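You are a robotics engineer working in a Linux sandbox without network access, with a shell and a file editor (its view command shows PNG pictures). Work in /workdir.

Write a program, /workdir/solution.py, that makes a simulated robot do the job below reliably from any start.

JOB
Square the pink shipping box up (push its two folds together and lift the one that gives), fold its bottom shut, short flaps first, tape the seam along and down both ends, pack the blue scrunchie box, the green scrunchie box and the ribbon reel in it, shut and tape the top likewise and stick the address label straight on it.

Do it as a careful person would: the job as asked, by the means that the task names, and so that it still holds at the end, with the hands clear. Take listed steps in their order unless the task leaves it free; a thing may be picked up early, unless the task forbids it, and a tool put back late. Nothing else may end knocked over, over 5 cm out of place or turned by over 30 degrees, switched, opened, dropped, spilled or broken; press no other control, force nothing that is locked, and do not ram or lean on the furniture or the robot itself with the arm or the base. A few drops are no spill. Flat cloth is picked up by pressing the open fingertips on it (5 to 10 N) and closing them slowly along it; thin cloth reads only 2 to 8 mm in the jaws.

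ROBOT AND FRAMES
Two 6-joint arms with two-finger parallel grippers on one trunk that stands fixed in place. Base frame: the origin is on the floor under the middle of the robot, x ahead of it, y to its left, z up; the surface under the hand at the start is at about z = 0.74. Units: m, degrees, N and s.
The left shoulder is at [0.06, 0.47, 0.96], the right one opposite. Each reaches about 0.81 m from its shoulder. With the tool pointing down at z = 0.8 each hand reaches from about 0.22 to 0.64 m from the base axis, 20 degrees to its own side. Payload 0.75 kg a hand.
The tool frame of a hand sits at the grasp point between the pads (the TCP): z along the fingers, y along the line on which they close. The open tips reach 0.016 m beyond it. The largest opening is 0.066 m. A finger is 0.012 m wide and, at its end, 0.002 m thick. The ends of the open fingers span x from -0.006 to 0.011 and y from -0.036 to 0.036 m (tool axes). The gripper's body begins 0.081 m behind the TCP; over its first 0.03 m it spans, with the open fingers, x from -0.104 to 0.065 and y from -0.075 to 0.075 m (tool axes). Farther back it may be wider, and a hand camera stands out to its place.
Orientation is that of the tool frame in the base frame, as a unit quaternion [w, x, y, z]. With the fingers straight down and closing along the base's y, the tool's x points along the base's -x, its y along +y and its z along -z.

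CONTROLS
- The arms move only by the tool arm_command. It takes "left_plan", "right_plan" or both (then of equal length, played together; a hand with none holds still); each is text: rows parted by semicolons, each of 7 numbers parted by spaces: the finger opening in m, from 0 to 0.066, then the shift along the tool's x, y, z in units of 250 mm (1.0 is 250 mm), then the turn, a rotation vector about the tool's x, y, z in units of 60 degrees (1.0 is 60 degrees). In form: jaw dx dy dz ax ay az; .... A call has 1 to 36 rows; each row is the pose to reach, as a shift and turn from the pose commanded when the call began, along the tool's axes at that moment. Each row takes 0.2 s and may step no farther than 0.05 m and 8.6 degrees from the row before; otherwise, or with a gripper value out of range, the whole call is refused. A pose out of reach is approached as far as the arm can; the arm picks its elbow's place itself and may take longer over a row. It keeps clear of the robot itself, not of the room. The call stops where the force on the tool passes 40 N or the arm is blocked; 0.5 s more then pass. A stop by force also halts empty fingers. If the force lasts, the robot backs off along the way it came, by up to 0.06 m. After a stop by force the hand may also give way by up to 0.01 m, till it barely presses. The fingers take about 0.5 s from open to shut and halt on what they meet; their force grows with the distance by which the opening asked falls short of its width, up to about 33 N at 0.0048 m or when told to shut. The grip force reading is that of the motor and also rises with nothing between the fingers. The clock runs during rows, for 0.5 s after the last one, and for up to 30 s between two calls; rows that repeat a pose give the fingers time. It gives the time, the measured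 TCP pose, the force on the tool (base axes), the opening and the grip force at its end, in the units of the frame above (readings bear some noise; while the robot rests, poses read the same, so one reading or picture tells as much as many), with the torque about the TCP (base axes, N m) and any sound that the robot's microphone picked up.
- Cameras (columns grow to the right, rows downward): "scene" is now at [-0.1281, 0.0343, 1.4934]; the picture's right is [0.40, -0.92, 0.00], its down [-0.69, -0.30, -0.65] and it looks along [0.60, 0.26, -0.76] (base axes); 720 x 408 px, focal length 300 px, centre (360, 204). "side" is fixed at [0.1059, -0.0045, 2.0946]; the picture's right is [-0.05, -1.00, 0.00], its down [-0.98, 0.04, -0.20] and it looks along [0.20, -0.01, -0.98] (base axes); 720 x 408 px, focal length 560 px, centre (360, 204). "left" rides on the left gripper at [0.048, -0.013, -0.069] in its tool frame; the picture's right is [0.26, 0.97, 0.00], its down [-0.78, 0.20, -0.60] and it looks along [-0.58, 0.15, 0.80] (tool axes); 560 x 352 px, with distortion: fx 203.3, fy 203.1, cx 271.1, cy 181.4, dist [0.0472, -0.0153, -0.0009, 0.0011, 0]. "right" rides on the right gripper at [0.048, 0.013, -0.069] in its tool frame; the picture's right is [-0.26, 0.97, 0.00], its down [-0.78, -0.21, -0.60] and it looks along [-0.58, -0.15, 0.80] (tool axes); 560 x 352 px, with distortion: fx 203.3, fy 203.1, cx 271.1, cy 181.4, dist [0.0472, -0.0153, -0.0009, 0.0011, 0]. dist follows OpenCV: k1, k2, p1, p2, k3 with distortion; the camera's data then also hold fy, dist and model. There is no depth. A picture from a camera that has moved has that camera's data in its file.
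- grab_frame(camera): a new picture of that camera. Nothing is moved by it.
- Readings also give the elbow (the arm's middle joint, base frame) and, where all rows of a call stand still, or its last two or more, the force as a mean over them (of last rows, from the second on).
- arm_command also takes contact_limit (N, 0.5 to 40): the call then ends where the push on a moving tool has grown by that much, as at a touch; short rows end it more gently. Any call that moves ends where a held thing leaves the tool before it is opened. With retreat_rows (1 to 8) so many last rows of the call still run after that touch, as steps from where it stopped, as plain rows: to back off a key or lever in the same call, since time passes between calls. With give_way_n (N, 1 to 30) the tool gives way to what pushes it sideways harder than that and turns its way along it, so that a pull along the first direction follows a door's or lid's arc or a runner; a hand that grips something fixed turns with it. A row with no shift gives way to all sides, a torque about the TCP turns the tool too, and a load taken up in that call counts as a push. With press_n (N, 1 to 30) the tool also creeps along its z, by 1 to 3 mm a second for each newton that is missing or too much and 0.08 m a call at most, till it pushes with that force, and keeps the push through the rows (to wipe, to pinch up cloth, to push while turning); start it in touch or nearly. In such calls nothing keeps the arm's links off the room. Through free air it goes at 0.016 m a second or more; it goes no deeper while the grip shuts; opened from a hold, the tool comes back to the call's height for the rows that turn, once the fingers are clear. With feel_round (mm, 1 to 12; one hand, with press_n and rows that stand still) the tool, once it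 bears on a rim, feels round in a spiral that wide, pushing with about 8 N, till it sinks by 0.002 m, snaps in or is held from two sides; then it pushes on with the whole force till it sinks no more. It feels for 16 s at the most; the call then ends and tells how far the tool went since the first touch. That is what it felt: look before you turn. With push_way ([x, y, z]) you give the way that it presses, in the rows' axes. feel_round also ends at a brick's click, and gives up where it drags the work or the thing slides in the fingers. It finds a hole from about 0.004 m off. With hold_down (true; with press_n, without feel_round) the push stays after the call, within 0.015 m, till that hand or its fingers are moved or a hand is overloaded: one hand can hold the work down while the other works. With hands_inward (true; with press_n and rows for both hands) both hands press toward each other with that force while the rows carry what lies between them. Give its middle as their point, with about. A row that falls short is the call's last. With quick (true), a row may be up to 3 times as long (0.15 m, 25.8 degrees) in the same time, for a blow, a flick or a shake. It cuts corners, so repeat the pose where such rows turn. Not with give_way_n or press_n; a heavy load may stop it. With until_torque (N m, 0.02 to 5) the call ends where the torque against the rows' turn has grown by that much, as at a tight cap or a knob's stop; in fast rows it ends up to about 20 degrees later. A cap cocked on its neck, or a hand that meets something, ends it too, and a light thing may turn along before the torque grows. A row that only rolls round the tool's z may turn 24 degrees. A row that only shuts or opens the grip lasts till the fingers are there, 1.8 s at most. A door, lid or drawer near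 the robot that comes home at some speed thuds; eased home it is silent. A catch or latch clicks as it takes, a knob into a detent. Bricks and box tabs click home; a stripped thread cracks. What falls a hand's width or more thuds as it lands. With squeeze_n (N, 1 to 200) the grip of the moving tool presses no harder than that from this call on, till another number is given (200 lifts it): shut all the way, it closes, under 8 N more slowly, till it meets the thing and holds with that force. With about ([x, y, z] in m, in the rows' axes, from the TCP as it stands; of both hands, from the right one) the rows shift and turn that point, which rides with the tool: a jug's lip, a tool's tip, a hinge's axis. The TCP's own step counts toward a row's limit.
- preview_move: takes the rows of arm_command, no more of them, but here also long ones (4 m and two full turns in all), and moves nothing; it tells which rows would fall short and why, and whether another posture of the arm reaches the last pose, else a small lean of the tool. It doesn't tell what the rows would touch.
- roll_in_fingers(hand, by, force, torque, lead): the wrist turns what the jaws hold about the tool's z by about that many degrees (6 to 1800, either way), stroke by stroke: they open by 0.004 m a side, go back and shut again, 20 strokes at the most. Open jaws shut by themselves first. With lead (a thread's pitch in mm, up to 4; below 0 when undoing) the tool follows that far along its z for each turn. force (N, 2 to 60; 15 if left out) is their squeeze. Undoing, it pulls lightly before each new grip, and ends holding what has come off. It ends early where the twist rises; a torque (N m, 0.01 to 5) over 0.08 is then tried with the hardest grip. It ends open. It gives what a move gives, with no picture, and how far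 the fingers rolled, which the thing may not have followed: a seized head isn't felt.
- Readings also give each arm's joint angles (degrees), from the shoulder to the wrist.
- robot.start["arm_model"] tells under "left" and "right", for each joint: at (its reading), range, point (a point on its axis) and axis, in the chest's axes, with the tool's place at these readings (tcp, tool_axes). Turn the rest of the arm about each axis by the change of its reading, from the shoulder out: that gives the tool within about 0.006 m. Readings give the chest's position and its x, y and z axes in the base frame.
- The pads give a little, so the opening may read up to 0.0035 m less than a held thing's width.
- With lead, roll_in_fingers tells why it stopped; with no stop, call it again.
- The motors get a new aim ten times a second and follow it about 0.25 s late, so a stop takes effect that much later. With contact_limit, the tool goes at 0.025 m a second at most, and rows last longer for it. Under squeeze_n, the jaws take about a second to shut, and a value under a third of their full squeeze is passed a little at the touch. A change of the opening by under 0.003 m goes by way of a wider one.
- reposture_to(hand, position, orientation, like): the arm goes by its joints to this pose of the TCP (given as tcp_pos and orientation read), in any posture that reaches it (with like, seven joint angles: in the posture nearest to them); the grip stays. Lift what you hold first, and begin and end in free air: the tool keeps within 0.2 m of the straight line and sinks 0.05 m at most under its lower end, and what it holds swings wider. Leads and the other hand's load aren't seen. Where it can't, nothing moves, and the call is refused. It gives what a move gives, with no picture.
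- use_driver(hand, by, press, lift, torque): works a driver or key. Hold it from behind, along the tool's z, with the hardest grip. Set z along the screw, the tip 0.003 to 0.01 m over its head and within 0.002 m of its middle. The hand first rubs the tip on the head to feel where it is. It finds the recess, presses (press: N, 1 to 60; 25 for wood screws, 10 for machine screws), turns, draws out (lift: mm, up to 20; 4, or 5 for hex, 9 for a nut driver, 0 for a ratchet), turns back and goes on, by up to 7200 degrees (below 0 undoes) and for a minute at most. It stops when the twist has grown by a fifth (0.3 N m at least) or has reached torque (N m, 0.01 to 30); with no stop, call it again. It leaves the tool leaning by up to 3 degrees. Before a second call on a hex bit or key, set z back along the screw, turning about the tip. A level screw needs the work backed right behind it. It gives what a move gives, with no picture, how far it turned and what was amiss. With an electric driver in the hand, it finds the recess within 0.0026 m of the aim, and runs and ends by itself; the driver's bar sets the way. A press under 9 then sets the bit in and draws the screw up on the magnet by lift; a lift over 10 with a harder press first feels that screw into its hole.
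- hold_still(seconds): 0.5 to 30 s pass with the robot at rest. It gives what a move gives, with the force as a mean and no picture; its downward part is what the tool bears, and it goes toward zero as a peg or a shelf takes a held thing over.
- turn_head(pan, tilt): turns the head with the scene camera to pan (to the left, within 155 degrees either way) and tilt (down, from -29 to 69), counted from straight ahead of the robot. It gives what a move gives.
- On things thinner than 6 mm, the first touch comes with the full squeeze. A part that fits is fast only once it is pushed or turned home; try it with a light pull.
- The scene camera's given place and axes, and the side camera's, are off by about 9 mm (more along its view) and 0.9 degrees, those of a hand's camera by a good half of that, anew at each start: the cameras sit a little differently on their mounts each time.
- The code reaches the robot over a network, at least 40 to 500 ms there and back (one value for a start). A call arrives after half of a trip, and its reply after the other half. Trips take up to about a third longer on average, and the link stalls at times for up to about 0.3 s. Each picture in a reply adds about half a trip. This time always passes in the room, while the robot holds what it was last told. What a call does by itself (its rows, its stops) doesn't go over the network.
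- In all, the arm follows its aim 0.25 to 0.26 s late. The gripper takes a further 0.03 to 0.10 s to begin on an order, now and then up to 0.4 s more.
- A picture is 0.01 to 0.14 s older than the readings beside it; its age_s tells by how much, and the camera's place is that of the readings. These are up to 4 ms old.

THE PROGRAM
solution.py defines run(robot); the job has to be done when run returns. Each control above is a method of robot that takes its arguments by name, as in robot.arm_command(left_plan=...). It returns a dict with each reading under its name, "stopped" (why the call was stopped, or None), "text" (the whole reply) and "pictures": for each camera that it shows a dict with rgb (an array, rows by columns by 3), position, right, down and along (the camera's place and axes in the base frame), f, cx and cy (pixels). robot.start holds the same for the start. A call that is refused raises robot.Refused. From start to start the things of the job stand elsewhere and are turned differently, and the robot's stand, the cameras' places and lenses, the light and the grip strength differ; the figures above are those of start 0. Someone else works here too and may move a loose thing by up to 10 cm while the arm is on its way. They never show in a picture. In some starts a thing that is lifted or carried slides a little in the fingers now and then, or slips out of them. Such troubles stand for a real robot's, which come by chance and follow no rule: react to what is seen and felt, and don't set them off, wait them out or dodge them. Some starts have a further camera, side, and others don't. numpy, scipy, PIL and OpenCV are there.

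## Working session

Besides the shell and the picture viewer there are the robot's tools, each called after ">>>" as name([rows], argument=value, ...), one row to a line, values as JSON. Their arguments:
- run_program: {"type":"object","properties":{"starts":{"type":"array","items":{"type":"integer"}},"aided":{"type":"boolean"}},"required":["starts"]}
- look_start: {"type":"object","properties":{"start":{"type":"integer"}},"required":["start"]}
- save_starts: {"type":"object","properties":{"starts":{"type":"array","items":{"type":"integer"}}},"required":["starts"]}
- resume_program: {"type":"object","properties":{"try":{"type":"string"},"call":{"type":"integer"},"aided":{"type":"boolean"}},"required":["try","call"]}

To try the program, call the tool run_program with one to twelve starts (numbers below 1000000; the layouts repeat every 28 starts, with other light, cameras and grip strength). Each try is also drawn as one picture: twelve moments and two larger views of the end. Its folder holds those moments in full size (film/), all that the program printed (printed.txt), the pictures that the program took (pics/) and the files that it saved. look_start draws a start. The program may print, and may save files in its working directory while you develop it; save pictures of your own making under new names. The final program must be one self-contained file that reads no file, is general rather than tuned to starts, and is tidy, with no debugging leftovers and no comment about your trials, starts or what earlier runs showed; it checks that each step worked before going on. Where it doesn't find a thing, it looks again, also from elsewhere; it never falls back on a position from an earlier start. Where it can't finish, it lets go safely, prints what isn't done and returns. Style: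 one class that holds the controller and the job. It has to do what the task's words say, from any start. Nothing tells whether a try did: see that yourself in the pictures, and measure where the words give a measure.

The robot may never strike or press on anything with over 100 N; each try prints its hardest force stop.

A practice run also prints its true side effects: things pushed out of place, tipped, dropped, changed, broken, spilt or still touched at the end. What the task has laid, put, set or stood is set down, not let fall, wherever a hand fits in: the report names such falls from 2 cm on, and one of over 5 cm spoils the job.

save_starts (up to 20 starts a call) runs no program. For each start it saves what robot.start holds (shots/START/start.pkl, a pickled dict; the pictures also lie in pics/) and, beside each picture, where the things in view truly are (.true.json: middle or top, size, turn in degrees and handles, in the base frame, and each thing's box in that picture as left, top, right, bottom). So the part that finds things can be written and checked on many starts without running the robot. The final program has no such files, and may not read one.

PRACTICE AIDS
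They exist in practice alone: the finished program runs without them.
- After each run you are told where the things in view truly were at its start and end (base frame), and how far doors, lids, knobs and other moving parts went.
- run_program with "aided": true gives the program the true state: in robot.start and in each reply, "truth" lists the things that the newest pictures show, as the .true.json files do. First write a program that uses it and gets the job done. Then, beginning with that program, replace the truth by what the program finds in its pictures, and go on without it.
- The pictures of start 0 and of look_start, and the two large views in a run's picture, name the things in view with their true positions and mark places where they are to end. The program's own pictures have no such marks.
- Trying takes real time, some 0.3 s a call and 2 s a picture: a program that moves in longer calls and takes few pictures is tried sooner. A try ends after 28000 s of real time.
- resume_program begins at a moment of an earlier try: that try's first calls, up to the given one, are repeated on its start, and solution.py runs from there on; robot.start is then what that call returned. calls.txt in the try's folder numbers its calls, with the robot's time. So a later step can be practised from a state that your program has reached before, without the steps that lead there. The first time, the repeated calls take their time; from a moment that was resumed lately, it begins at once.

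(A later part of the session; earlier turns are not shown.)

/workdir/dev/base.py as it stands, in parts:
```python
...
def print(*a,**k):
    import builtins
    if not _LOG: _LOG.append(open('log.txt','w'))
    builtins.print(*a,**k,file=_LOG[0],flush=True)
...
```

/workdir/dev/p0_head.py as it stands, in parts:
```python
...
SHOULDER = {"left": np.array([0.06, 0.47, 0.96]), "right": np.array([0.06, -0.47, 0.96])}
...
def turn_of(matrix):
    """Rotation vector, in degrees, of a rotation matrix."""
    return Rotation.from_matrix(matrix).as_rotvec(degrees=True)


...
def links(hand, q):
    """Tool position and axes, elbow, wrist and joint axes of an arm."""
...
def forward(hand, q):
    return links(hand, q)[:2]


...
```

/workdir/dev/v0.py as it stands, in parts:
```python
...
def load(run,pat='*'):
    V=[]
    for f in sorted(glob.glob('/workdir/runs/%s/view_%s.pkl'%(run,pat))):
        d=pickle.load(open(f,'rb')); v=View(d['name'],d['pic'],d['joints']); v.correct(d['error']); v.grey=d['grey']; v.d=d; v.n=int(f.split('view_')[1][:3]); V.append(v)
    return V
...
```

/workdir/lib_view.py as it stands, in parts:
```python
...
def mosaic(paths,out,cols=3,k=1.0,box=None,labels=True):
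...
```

View /workdir/tmp/a.png

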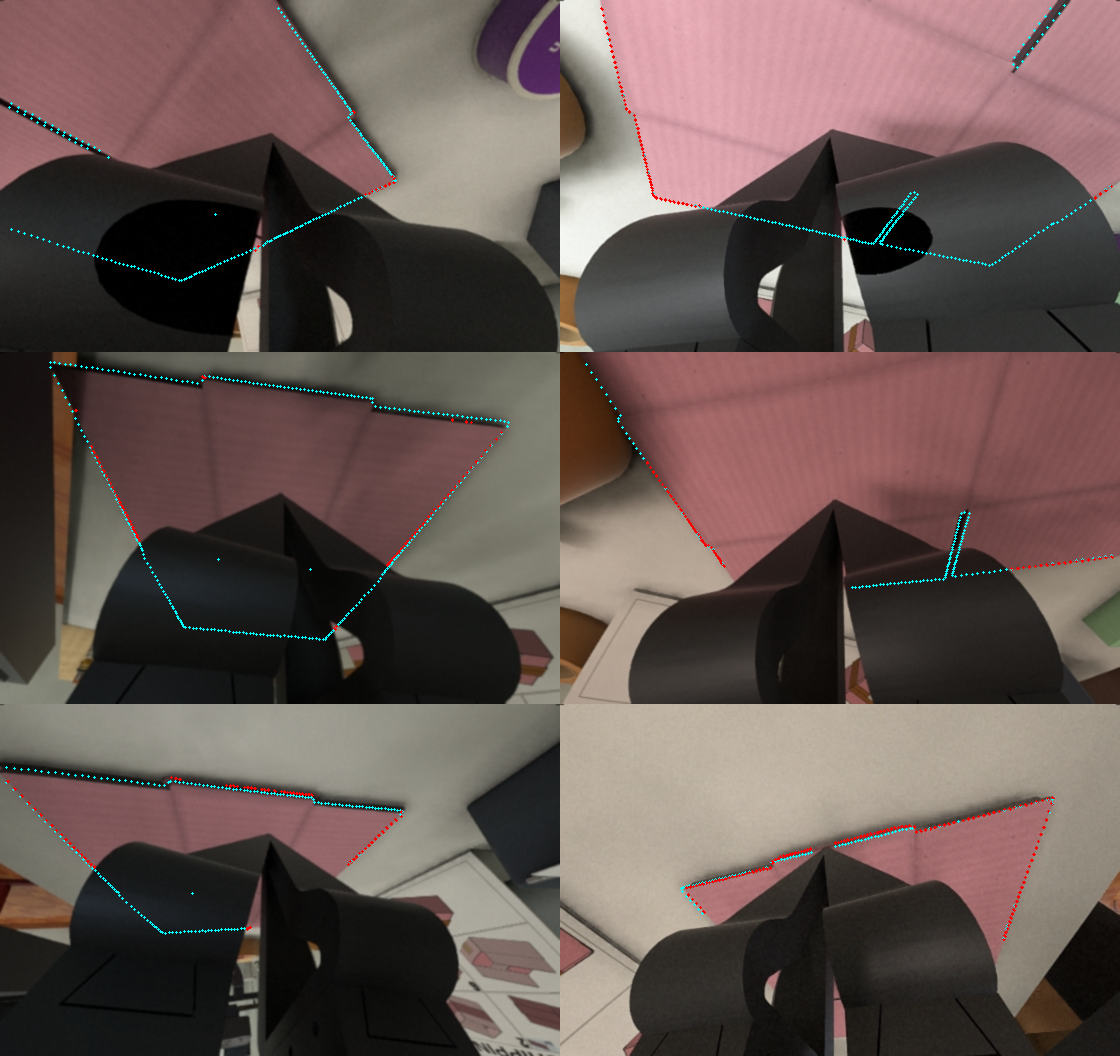

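```bash
cd /workdir/dev; cat > v13.py <<'EOF'
from v0 import *
def forces(pat):
    D=[]
    for f in sorted(glob.glob('/workdir/runs/%s/forces.pkl'%pat)):
        with open(f,'rb') as fh:
            while True:
                try: D.append(pickle.load(fh)|{'run':f.split('/')[-2]})
                except EOFError: break
    return D
if __name__=='__main__':
  for d in forces('06[34]*'):
    if np.linalg.norm(d['F'])<15 or not d['ok']: continue
    h=d['h']; q=d['q']; p,R,el,wr,ax=links(h,q); piv=np.array([SHOULDER[h]]*2+[el,wr,wr,wr])
    tau=-((np.cross(p-piv,d['F'])+d['T'])*ax).sum(1); dq=d['aim']-q-d['off']
    print(d['run'][-7:],d['n'],h[0],np.round(d['F']),'tau',tau.round(1),'dq',dq.round(1),'r',(dq/tau).round(2)[[0,1,2,4]])
EOF
python3 v13.py
```

```text
_start1 8 l [-14.  14.  -1.] tau [-2.  -0.9 -3.2  0.4 -4.   0. ] dq [-0.1  0.1 -0.1  0.3  0.1  0.3] r [ 0.04 -0.12  0.02 -0.01]
_start1 12 l [-11.  17.  -5.] tau [-1.2 -1.9 -4.2  0.2 -3.8 -0. ] dq [ 0.1 -0.   0.   0.1 -0.1 -0.2] r [-0.11  0.02 -0.01  0.03]
_start1 20 l [-11.  18.  -6.] tau [-1.6 -2.2 -4.6  0.1 -4.1  0.1] dq [ 0.1  0.6 -1.5 -0.2  1.1  0.8] r [-0.04 -0.25  0.34 -0.28]
_start1 68 r [-3. -3. 16.] tau [ 0.   4.3  0.4  0.  -1.4  0.1] dq [-0.2  0.6 -0.   0.  -0.9 -0.4] r [-4.46  0.14 -0.03  0.68]
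_start1 69 r [-6. -3. 24.] tau [-0.4  6.4  0.4 -0.1 -2.   0. ] dq [-0.1  1.1 -0.  -0.1 -1.2 -0.3] r [ 0.32  0.18 -0.11  0.61]
_start1 70 r [ -9. -10.  16.] tau [ 1.2  3.5 -2.6  0.4 -2.4 -0. ] dq [ 0.5  1.   0.1  0.1 -0.4  0. ] r [ 0.41  0.29 -0.03  0.16]
_start1 71 r [ -7. -10.  12.] tau [ 1.3  2.9 -2.1  0.5 -2.3  0. ] dq [ 0.1  0.8  0.2  0.6 -0.3 -0.7] r [ 0.1   0.26 -0.09  0.14]
start21 8 l [-16.  14.  -0.] tau [-2.8 -1.  -3.8  0.1 -4.4 -0. ] dq [-0.1 -0.2  0.5  0.2  0.  -0.7] r [ 0.03  0.24 -0.14 -0.  ]
start21 19 l [-17.  18.  -2.] tau [-2.5 -2.8 -4.9  0.2 -4.4  0. ] dq [ 0.2  0.2 -0.2 -0.2 -0.1 -0. ] r [-0.06 -0.07  0.04  0.02]
start21 25 r [ -5. -14.  -5.] tau [ 1.4 -1.2 -3.8 -0.4 -2.8  0. ] dq [ 0.1  0.3 -0.4  0.  -0.2  0.3] r [ 0.05 -0.24  0.1   0.08]
start21 33 r [-20. -12.  -2.] tau [-0.6 -2.2 -4.5  0.  -3.9  0. ] dq [-0.1 -0.6  1.4  0.1 -0.7 -0.1] r [ 0.2   0.27 -0.31  0.18]
start21 69 r [-3. -2. 16.] tau [ 0.1  6.3  1.8  0.1 -1.2 -0. ] dq [-0.1  0.9 -0.2 -0.  -0.3 -0.1] r [-0.43  0.14 -0.13  0.23]
start21 70 r [ -9. -11.   8.] tau [ 1.2  1.6 -3.   0.3 -2.5  0. ] dq [ 0.5  0.7  0.1 -0.  -0.1  0.3] r [ 0.39  0.43 -0.03  0.02]
start21 71 r [ -9. -12.   8.] tau [ 1.3  1.5 -3.1  0.4 -2.8  0. ] dq [ 0.6  0.5  0.2  0.1 -0.3  0.5] r [ 0.46  0.37 -0.07  0.1 ]
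_start8 13 l [-16.  14.   1.] tau [-3.5 -0.9 -2.7  0.1 -3.6  0. ] dq [ 0.2  0.1 -0.2  0.   0.   0.1] r [-0.05 -0.15  0.06 -0.01]
_start8 15 l [  9. -19.   4.] tau [ 0.1  1.4  4.6 -0.1  3.6 -0. ] dq [-0.   0.1 -0.1 -0.   0.1  0.1] r [-0.3   0.05 -0.02  0.02]
_start8 24 r [ -2. -15.  -0.] tau [ 2.1 -0.4 -3.2 -0.8 -2.2  0. ] dq [-0.1  0.2 -0.1 -0.1 -0.  -0.2] r [-0.03 -0.48  0.03  0.02]
_start8 29 r [-16.  -5.  -8.] tau [-0.2 -1.4 -4.2  0.3 -2.8  0. ] dq [ 0.   0.1 -0.2 -0.   0.3  0.1] r [-0.18 -0.07  0.06 -0.11]
_start8 33 r [ -6. -17.  -3.] tau [ 1.8 -1.1 -3.8 -0.7 -2.7  0. ] dq [ 0.   0.1  0.1 -0.2 -0.2 -0. ] r [ 0.   -0.07 -0.02  0.07]
_start8 44 l [-10.  12.   4.] tau [-0.3 -0.3 -3.3  0.  -2.1 -0. ] dq [ 0.   0.   0.5  0.5  0.  -0.8] r [-0.1  -0.16 -0.15 -0.02]
_start8 58 r [-2. -2. 20.] tau [ 0.1  7.1  2.6  0.1 -0.9  0. ] dq [-0.   0.9 -0.  -0.2 -0.6  0.2] r [-0.3   0.12 -0.02  0.67]
_start8 59 r [-8. -9. 11.] tau [ 1.3  2.8 -2.1  0.4 -2.1 -0. ] dq [ 0.6  0.9 -0.1  0.3  0.   0.3] r [ 0.48  0.33  0.05 -0.02]
_start8 60 r [ -8. -10.  10.] tau [ 1.4  2.4 -2.5  0.5 -2.4  0.1] dq [ 0.5  0.7  0.2  0.4 -0.   0.1] r [ 0.34  0.29 -0.08  0.02]
_start0 7 l [-14.  14.   1.] tau [-2.6 -1.  -3.9  0.3 -3.5  0. ] dq [-0.1 -0.2  0.3 -0.2  0.3  0.3] r [ 0.03  0.19 -0.07 -0.09]
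_start0 15 l [-7. 18. -7.] tau [ 0.4 -2.6 -4.4 -0.1 -3.9 -0. ] dq [-0.1  0.3 -0.6  0.1  0.   0.1] r [-0.19 -0.12  0.13 -0.  ]
_start0 25 r [-10. -18.  -0.] tau [ 1.4 -1.7 -4.  -0.5 -3.3  0. ] dq [-0.1 -0.1  0.4 -0.1 -0.5 -0.2] r [-0.05  0.03 -0.09  0.15]
_start0 29 r [-16.   2.  -2.] tau [-2.1 -0.5 -3.4  0.4 -2.4  0.1] dq [ 0.4  0.2 -0.2  0.2 -0.   0.3] r [-0.19 -0.47  0.06  0.02]
_start0 31 r [-10. -20.  -1.] tau [ 2.1 -2.1 -4.3 -0.3 -3.5  0.1] dq [-0.1  0.3 -0.4 -0.2  0.1 -0.2] r [-0.06 -0.12  0.08 -0.03]
_start0 40 l [-9. 12.  1.] tau [-0.6 -1.8 -4.4 -0.  -3.2  0. ] dq [ 0.2 -0.  -0.3 -0.1  0.1  0.3] r [-0.36  0.    0.06 -0.03]
start18 8 l [-11.  14.  -4.] tau [-1.4 -1.8 -4.5  0.7 -3.7  0. ] dq [-0.2  0.6 -1.  -0.   0.7  0.2] r [ 0.11 -0.33  0.23 -0.18]
start18 16 l [-5. 14. -2.] tau [-0.  -1.4 -4.3 -0.1 -2.6 -0.1] dq [ 0.   0.1  0.2 -0.2 -0.  -0.3] r [-1.2  -0.05 -0.04  0.01]
start18 18 l [-19.  15.  -2.] tau [-3.6 -0.9 -3.3  0.4 -4.5  0. ] dq [ 0.1 -0.4  0.7  0.  -0.1 -0.2] r [-0.04  0.41 -0.2   0.03]
start18 35 r [-16. -11.   0.] tau [-0.3 -1.3 -4.4  0.4 -2.8 -0. ] dq [-0.1 -0.   0.3 -0.1 -0.3  0.2] r [ 0.19  0.02 -0.06  0.12]
start18 56 l [-11.  14.   4.] tau [ 0.6 -0.4 -3.5 -0.1 -2.5  0. ] dq [-0.1 -0.1  0.2  0.  -0.1  0.1] r [-0.13  0.32 -0.06  0.03]
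start18 62 l [-9. 20.  1.] tau [-0.3 -2.7 -5.5 -0.1 -4.2  0. ] dq [ 0.   0.3 -0.9 -0.1  0.6  0.1] r [-0.14 -0.11  0.17 -0.14]
start18 68 l [-10.  14.   1.] tau [-0.8 -1.5 -4.2 -0.3 -3.1 -0. ] dq [-0.1 -0.2  0.   0.3 -0.2 -0.2] r [ 0.08  0.16 -0.01  0.08]
start18 74 l [  8. -12.  -5.] tau [ 0.4 -0.9  3.2  0.   1.7  0.1] dq [-0.1  0.1  0.2  0.1 -0.   0.2] r [-0.16 -0.07  0.06 -0.02]
start18 77 l [-10.  14.  13.] tau [-0.6  3.5 -2.8  0.1 -2.   0. ] dq [ 0.1  0.5  0.3 -0.4 -0.3  0.9] r [-0.15  0.13 -0.09  0.16]
start18 77 r [-14.  -2.  17.] tau [-0.4  2.8 -3.7 -0.2 -3.1 -0.1] dq [-0.   0.7  0.   0.2 -0.8 -0.2] r [ 0.01  0.27 -0.01  0.26]
start18 79 l [-7. 33.  4.] tau [  6.9  -4.3 -10.9   1.   -5.1  -0.1] dq [ 2.   0.2 -0.7  1.3 -0.9 -1. ] r [ 0.29 -0.05  0.06  0.17]
start18 79 r [ -1. -22.  -4.] tau [ 7.1 -2.1 -3.4  2.8 -1.4  0.2] dq [ 2.5  1.  -0.1  2.  -0.2  0. ] r [ 0.36 -0.49  0.04  0.17]
start18 80 l [-8. 27.  4.] tau [ 4.3 -3.9 -9.5  0.7 -4.7  0. ] dq [ 1.1  0.1 -0.5  1.8 -0.7 -1.6] r [ 0.27 -0.03  0.05  0.16]
start18 80 r [ -1. -16.  -1.] tau [ 5.2 -0.8 -2.2  2.1 -1.   0.1] dq [ 1.7  1.2  0.2  1.5 -0.2 -0.2] r [ 0.32 -1.48 -0.08  0.16]
start20 8 l [-8. 14.  0.] tau [-0.6 -1.1 -4.   0.1 -3.   0. ] dq [-0.1  0.1  0.2 -0.1 -0.1 -0.4] r [ 0.13 -0.09 -0.06  0.04]
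start20 35 r [-12. -17.  -1.] tau [ 1.  -1.6 -4.1 -0.2 -3.3 -0. ] dq [-0.  -0.   0.1 -0.  -0.1  0.5] r [-0.04  0.01 -0.03  0.03]
start27 9 l [-11.  18.  -4.] tau [-0.2 -1.8 -4.5  0.2 -3.5 -0. ] dq [-0.   0.3 -0.6  0.4  0.5 -0.3] r [ 0.04 -0.15  0.14 -0.13]
start27 13 l [-13.  10.   0.] tau [-2.8 -0.  -2.3  0.3 -2.9  0.1] dq [ 0.4 -0.4  0.7 -0.6 -0.7 -0.3] r [-0.13 31.58 -0.29  0.23]
start27 15 l [  6. -15.  -1.] tau [-0.3 -0.8  3.1  0.1  1.9 -0. ] dq [-0.1 -0.3  0.1  0.7 -0.2 -0.6] r [ 0.36  0.33  0.03 -0.11]
start27 17 l [-9. 14. -2.] tau [-1.3 -1.  -4.1  0.1 -2.7  0.1] dq [-0.1  0.1 -0.3 -0.2  0.3  0.5] r [ 0.1  -0.1   0.07 -0.11]
start27 26 r [ -8. -16.  -0.] tau [ 2.3 -0.8 -3.5 -0.3 -2.7  0.1] dq [ 0.   0.4 -0.4 -0.5  0.2 -0.2] r [ 0.02 -0.52  0.12 -0.07]
start27 30 r [-14.  -3.  -7.] tau [-0.4 -1.4 -3.6  0.1 -2.3  0. ] dq [ 0.1 -0.2  0.   0.1  0.1  0.4] r [-0.32  0.14 -0.01 -0.03]
start27 41 l [-9. 14.  2.] tau [ 0.8 -0.7 -3.4 -0.2 -3.1 -0. ] dq [-0.2 -0.4  1.1 -0.  -0.8 -0.2] r [-0.2   0.63 -0.34  0.24]
start27 57 l [-13.  16.   1.] tau [ 1.7 -1.9 -4.4 -0.1 -3.5  0. ] dq [ 0.2 -0.1  0.1  0.1 -0.1 -0.2] r [ 0.09  0.07 -0.03  0.04]
start27 58 l [-12.  14.   4.] tau [ 1.5 -1.9 -4.6 -0.3 -4.  -0. ] dq [-0.  -0.5  0.7 -0.5 -0.5  0.2] r [-0.01  0.25 -0.16  0.14]
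start27 65 l [ 12. -16.  -4.] tau [0.1 0.5 4.3 0.1 2.9 0. ] dq [ 0.1  0.2  0.2 -0.4  0.2  0.2] r [1.76 0.33 0.04 0.08]
start27 71 l [  8. -12.  -5.] tau [-0.1 -1.   2.9 -0.1  1.9  0. ] dq [ 0.1  0.1  0.  -0.2  0.1  0.3] r [-1.27 -0.1   0.01  0.07]
start27 74 l [-9. 13. 13.] tau [ 0.1  4.  -1.7  0.1 -1.8  0. ] dq [ 0.   0.6 -0.1  0.2 -0.   0.1] r [0.24 0.15 0.04 0.01]
start27 74 r [-5. -1. 16.] tau [ 0.1  4.5  0.3  0.1 -1.2  0. ] dq [ 0.2  0.6  0.  -0.2 -0.7  0.4] r [1.33 0.13 0.12 0.56]
start27 75 l [-6. 15.  6.] tau [ 1.9  0.8 -3.1  0.4 -2.2 -0. ] dq [ 1.2  0.5  0.   0.1 -0.7  0.6] r [ 0.62  0.59 -0.01  0.31]
start27 81 l [  8. -13.  -4.] tau [-0.4 -0.7  3.4 -0.2  2.5 -0. ] dq [ 0.   0.1  0.  -0.2  0.1  0.2] r [-0.13 -0.19  0.01  0.02]
start27 90 r [ 7.  9. 14.] tau [-0.8  4.4  2.4 -0.2 -4.2 -0.2] dq [ 0.4  1.  -0.4  0.5 -1.9  0.6] r [-0.46  0.22 -0.15  0.46]
_start7 13 l [-4. 19. -8.] tau [ 1.2 -2.6 -4.3  0.1 -3.9  0. ] dq [-0.1  0.1 -0.2  0.4 -0.1 -0.3] r [-0.1  -0.04  0.05  0.02]
_start7 15 l [  9. -13.   1.] tau [ 1.6 -0.1  3.5 -0.   2.8  0.1] dq [ 0.2  0.1 -0.   0.   0.1  0.2] r [ 0.13 -0.83 -0.01  0.03]
_start7 18 l [-16.   9.  -1.] tau [-3.2 -0.6 -3.   0.3 -3.3  0. ] dq [ 0.1 -0.1  0.2 -0.1 -0.3 -0.2] r [-0.04  0.13 -0.08  0.08]
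_start7 20 l [  6. -18.   2.] tau [-0.4  0.7  4.3  0.1  3.2 -0. ] dq [ 0.1 -0.1  0.3 -0.  -0.1  0. ] r [-0.34 -0.12  0.07 -0.04]
_start7 28 r [-16.  -6.  -2.] tau [-1.1 -1.1 -3.6  0.2 -2.9  0. ] dq [-0.   0.1 -0.2  0.2 -0.1 -0.1] r [ 0.04 -0.14  0.06  0.02]
_start7 30 r [ -6. -15.   2.] tau [ 1.2 -0.7 -3.1 -0.3 -2.8  0. ] dq [ 0.   0.2  0.2 -0.1  0.   0.2] r [ 0.01 -0.25 -0.06 -0.  ]
_start7 52 l [-12.  14.   0.] tau [ 0.1 -2.  -4.3  0.1 -2.9 -0. ] dq [-0.1  0.2 -0.3  0.3  0.2 -0.1] r [-0.68 -0.1   0.07 -0.06]
_start7 54 l [-12.  12.   3.] tau [-1.4 -0.9 -3.5 -0.1 -3.   0.1] dq [-0.1  0.   0.  -0.3  0.2  0.2] r [ 0.05 -0.02 -0.   -0.05]
_start7 55 l [-11.  13.   4.] tau [-0.3 -1.  -3.5  0.2 -2.8  0.1] dq [ 0.  -0.2  0.4 -0.4  0.1  0.5] r [-0.13  0.25 -0.12 -0.04]
_start7 66 l [-6. 14.  1.] tau [ 0.1 -1.3 -4.2 -0.  -2.7 -0. ] dq [-0.1  0.2  0.1  0.  -0.  -0.3] r [-1.3  -0.12 -0.03  0.01]
```

View /workdir/runs/064_start20/film.png

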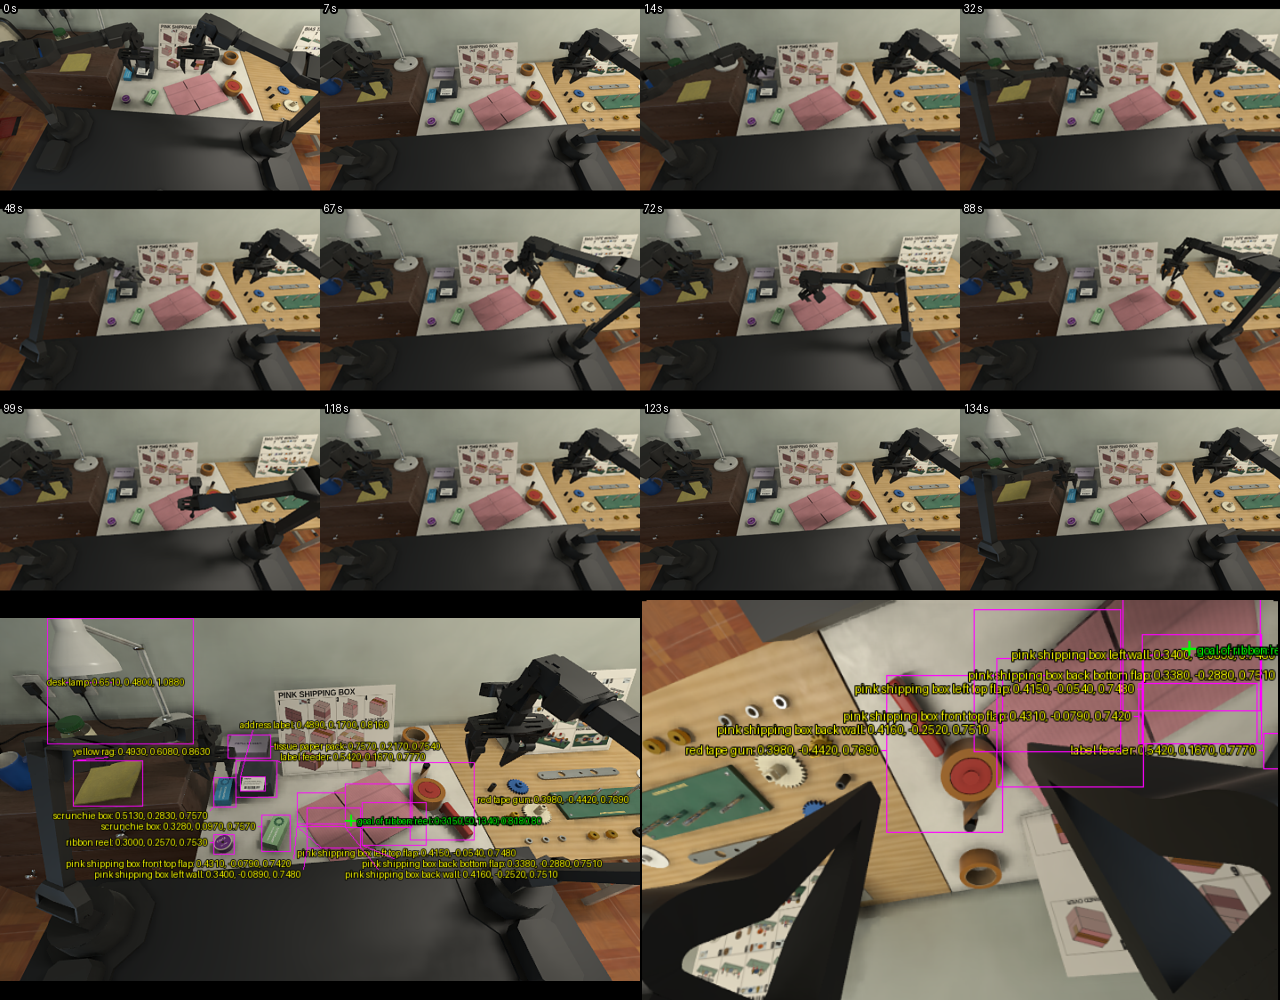

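```bash
cd /workdir/dev; cat > fl.py <<'EOF'
"""fl.py RUN FROM TO : hands' records of these calls"""
from v13 import *
for d in forces(sys.argv[1]):
    if int(sys.argv[2])<=d['n']<=int(sys.argv[3]):
        h=d['h']; p,R=forward(h,d['aim']); p2,R2=forward(h,d['q']+d['off'])
        print(d['n'],h[0],'ok' if d['ok'] else 'STOP',(1e3*p).round(),'e',(1e3*(p2-p)).round(),turn_of(R2@R.T).round(),'F',np.round(d['F']),'w%.1f'%(1e3*d['w']),'z',R[:,2].round(2))
EOF
python3 fl.py 064_start20 42 50; python3 fl.py 064_start18 89 99; cd ..; python3 -c "
from lib_view import *
f=sorted(glob.glob('runs/064_start18/film/*'));print(len(f),f[-3:]);mosaic(f[-2:]+sorted(glob.glob('runs/064_start18/pics/*'+'.png'))[-2:],'tmp/a.png',2,0.8)"
```

```text
42 l ok [520. 275. 836.] e [-0. -2.  4.] [-0. -1. -0.] F [ 2. -3.  3.] w66.0 z [-0.  0. -1.]
44 l ok [517. 276. 806.] e [-0. -2.  1.] [-0.  0. -0.] F [ 2. -2.  4.] w66.0 z [ 0. -0. -1.]
45 l ok [517. 276. 776.] e [4. 2. 9.] [-1. -1. -0.] F [-1.  5. 14.] w65.1 z [-0.  0. -1.]
46 l ok [517. 276. 836.] e [ 0. -0.  1.] [-0. -0.  0.] F [ 0.  0. -5.] w66.0 z [-0.  0. -1.]
89 r ok [ 266. -320.  861.] e [2. 0. 1.] [ 0.  0. -0.] F [4. 0. 5.] w54.8 z [ 0.25  0.85 -0.47]
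92 r ok [ 279. -278.  815.] e [0. 0. 1.] [ 0. -0. -0.] F [-5. -2.  7.] w54.8 z [ 0.25  0.85 -0.47]
93 r ok [ 279. -278.  815.] e [0. 1. 1.] [ 0. -0.  0.] F [-5. -1.  6.] w0.0 z [ 0.25  0.85 -0.47]
94 r ok [ 279. -278.  815.] e [1. 1. 1.] [ 0. -0.  0.] F [-5. -0.  6.] w0.0 z [ 0.25  0.85 -0.47]
95 r ok [ 266. -320.  831.] e [1. 0. 1.] [ 0.  0. -0.] F [  5.   0. -11.] w54.8 z [ 0.25  0.85 -0.47]
12 ['runs/064_start18/film/09_162s.png', 'runs/064_start18/film/10_183s.png', 'runs/064_start18/film/11_201s.png']
```

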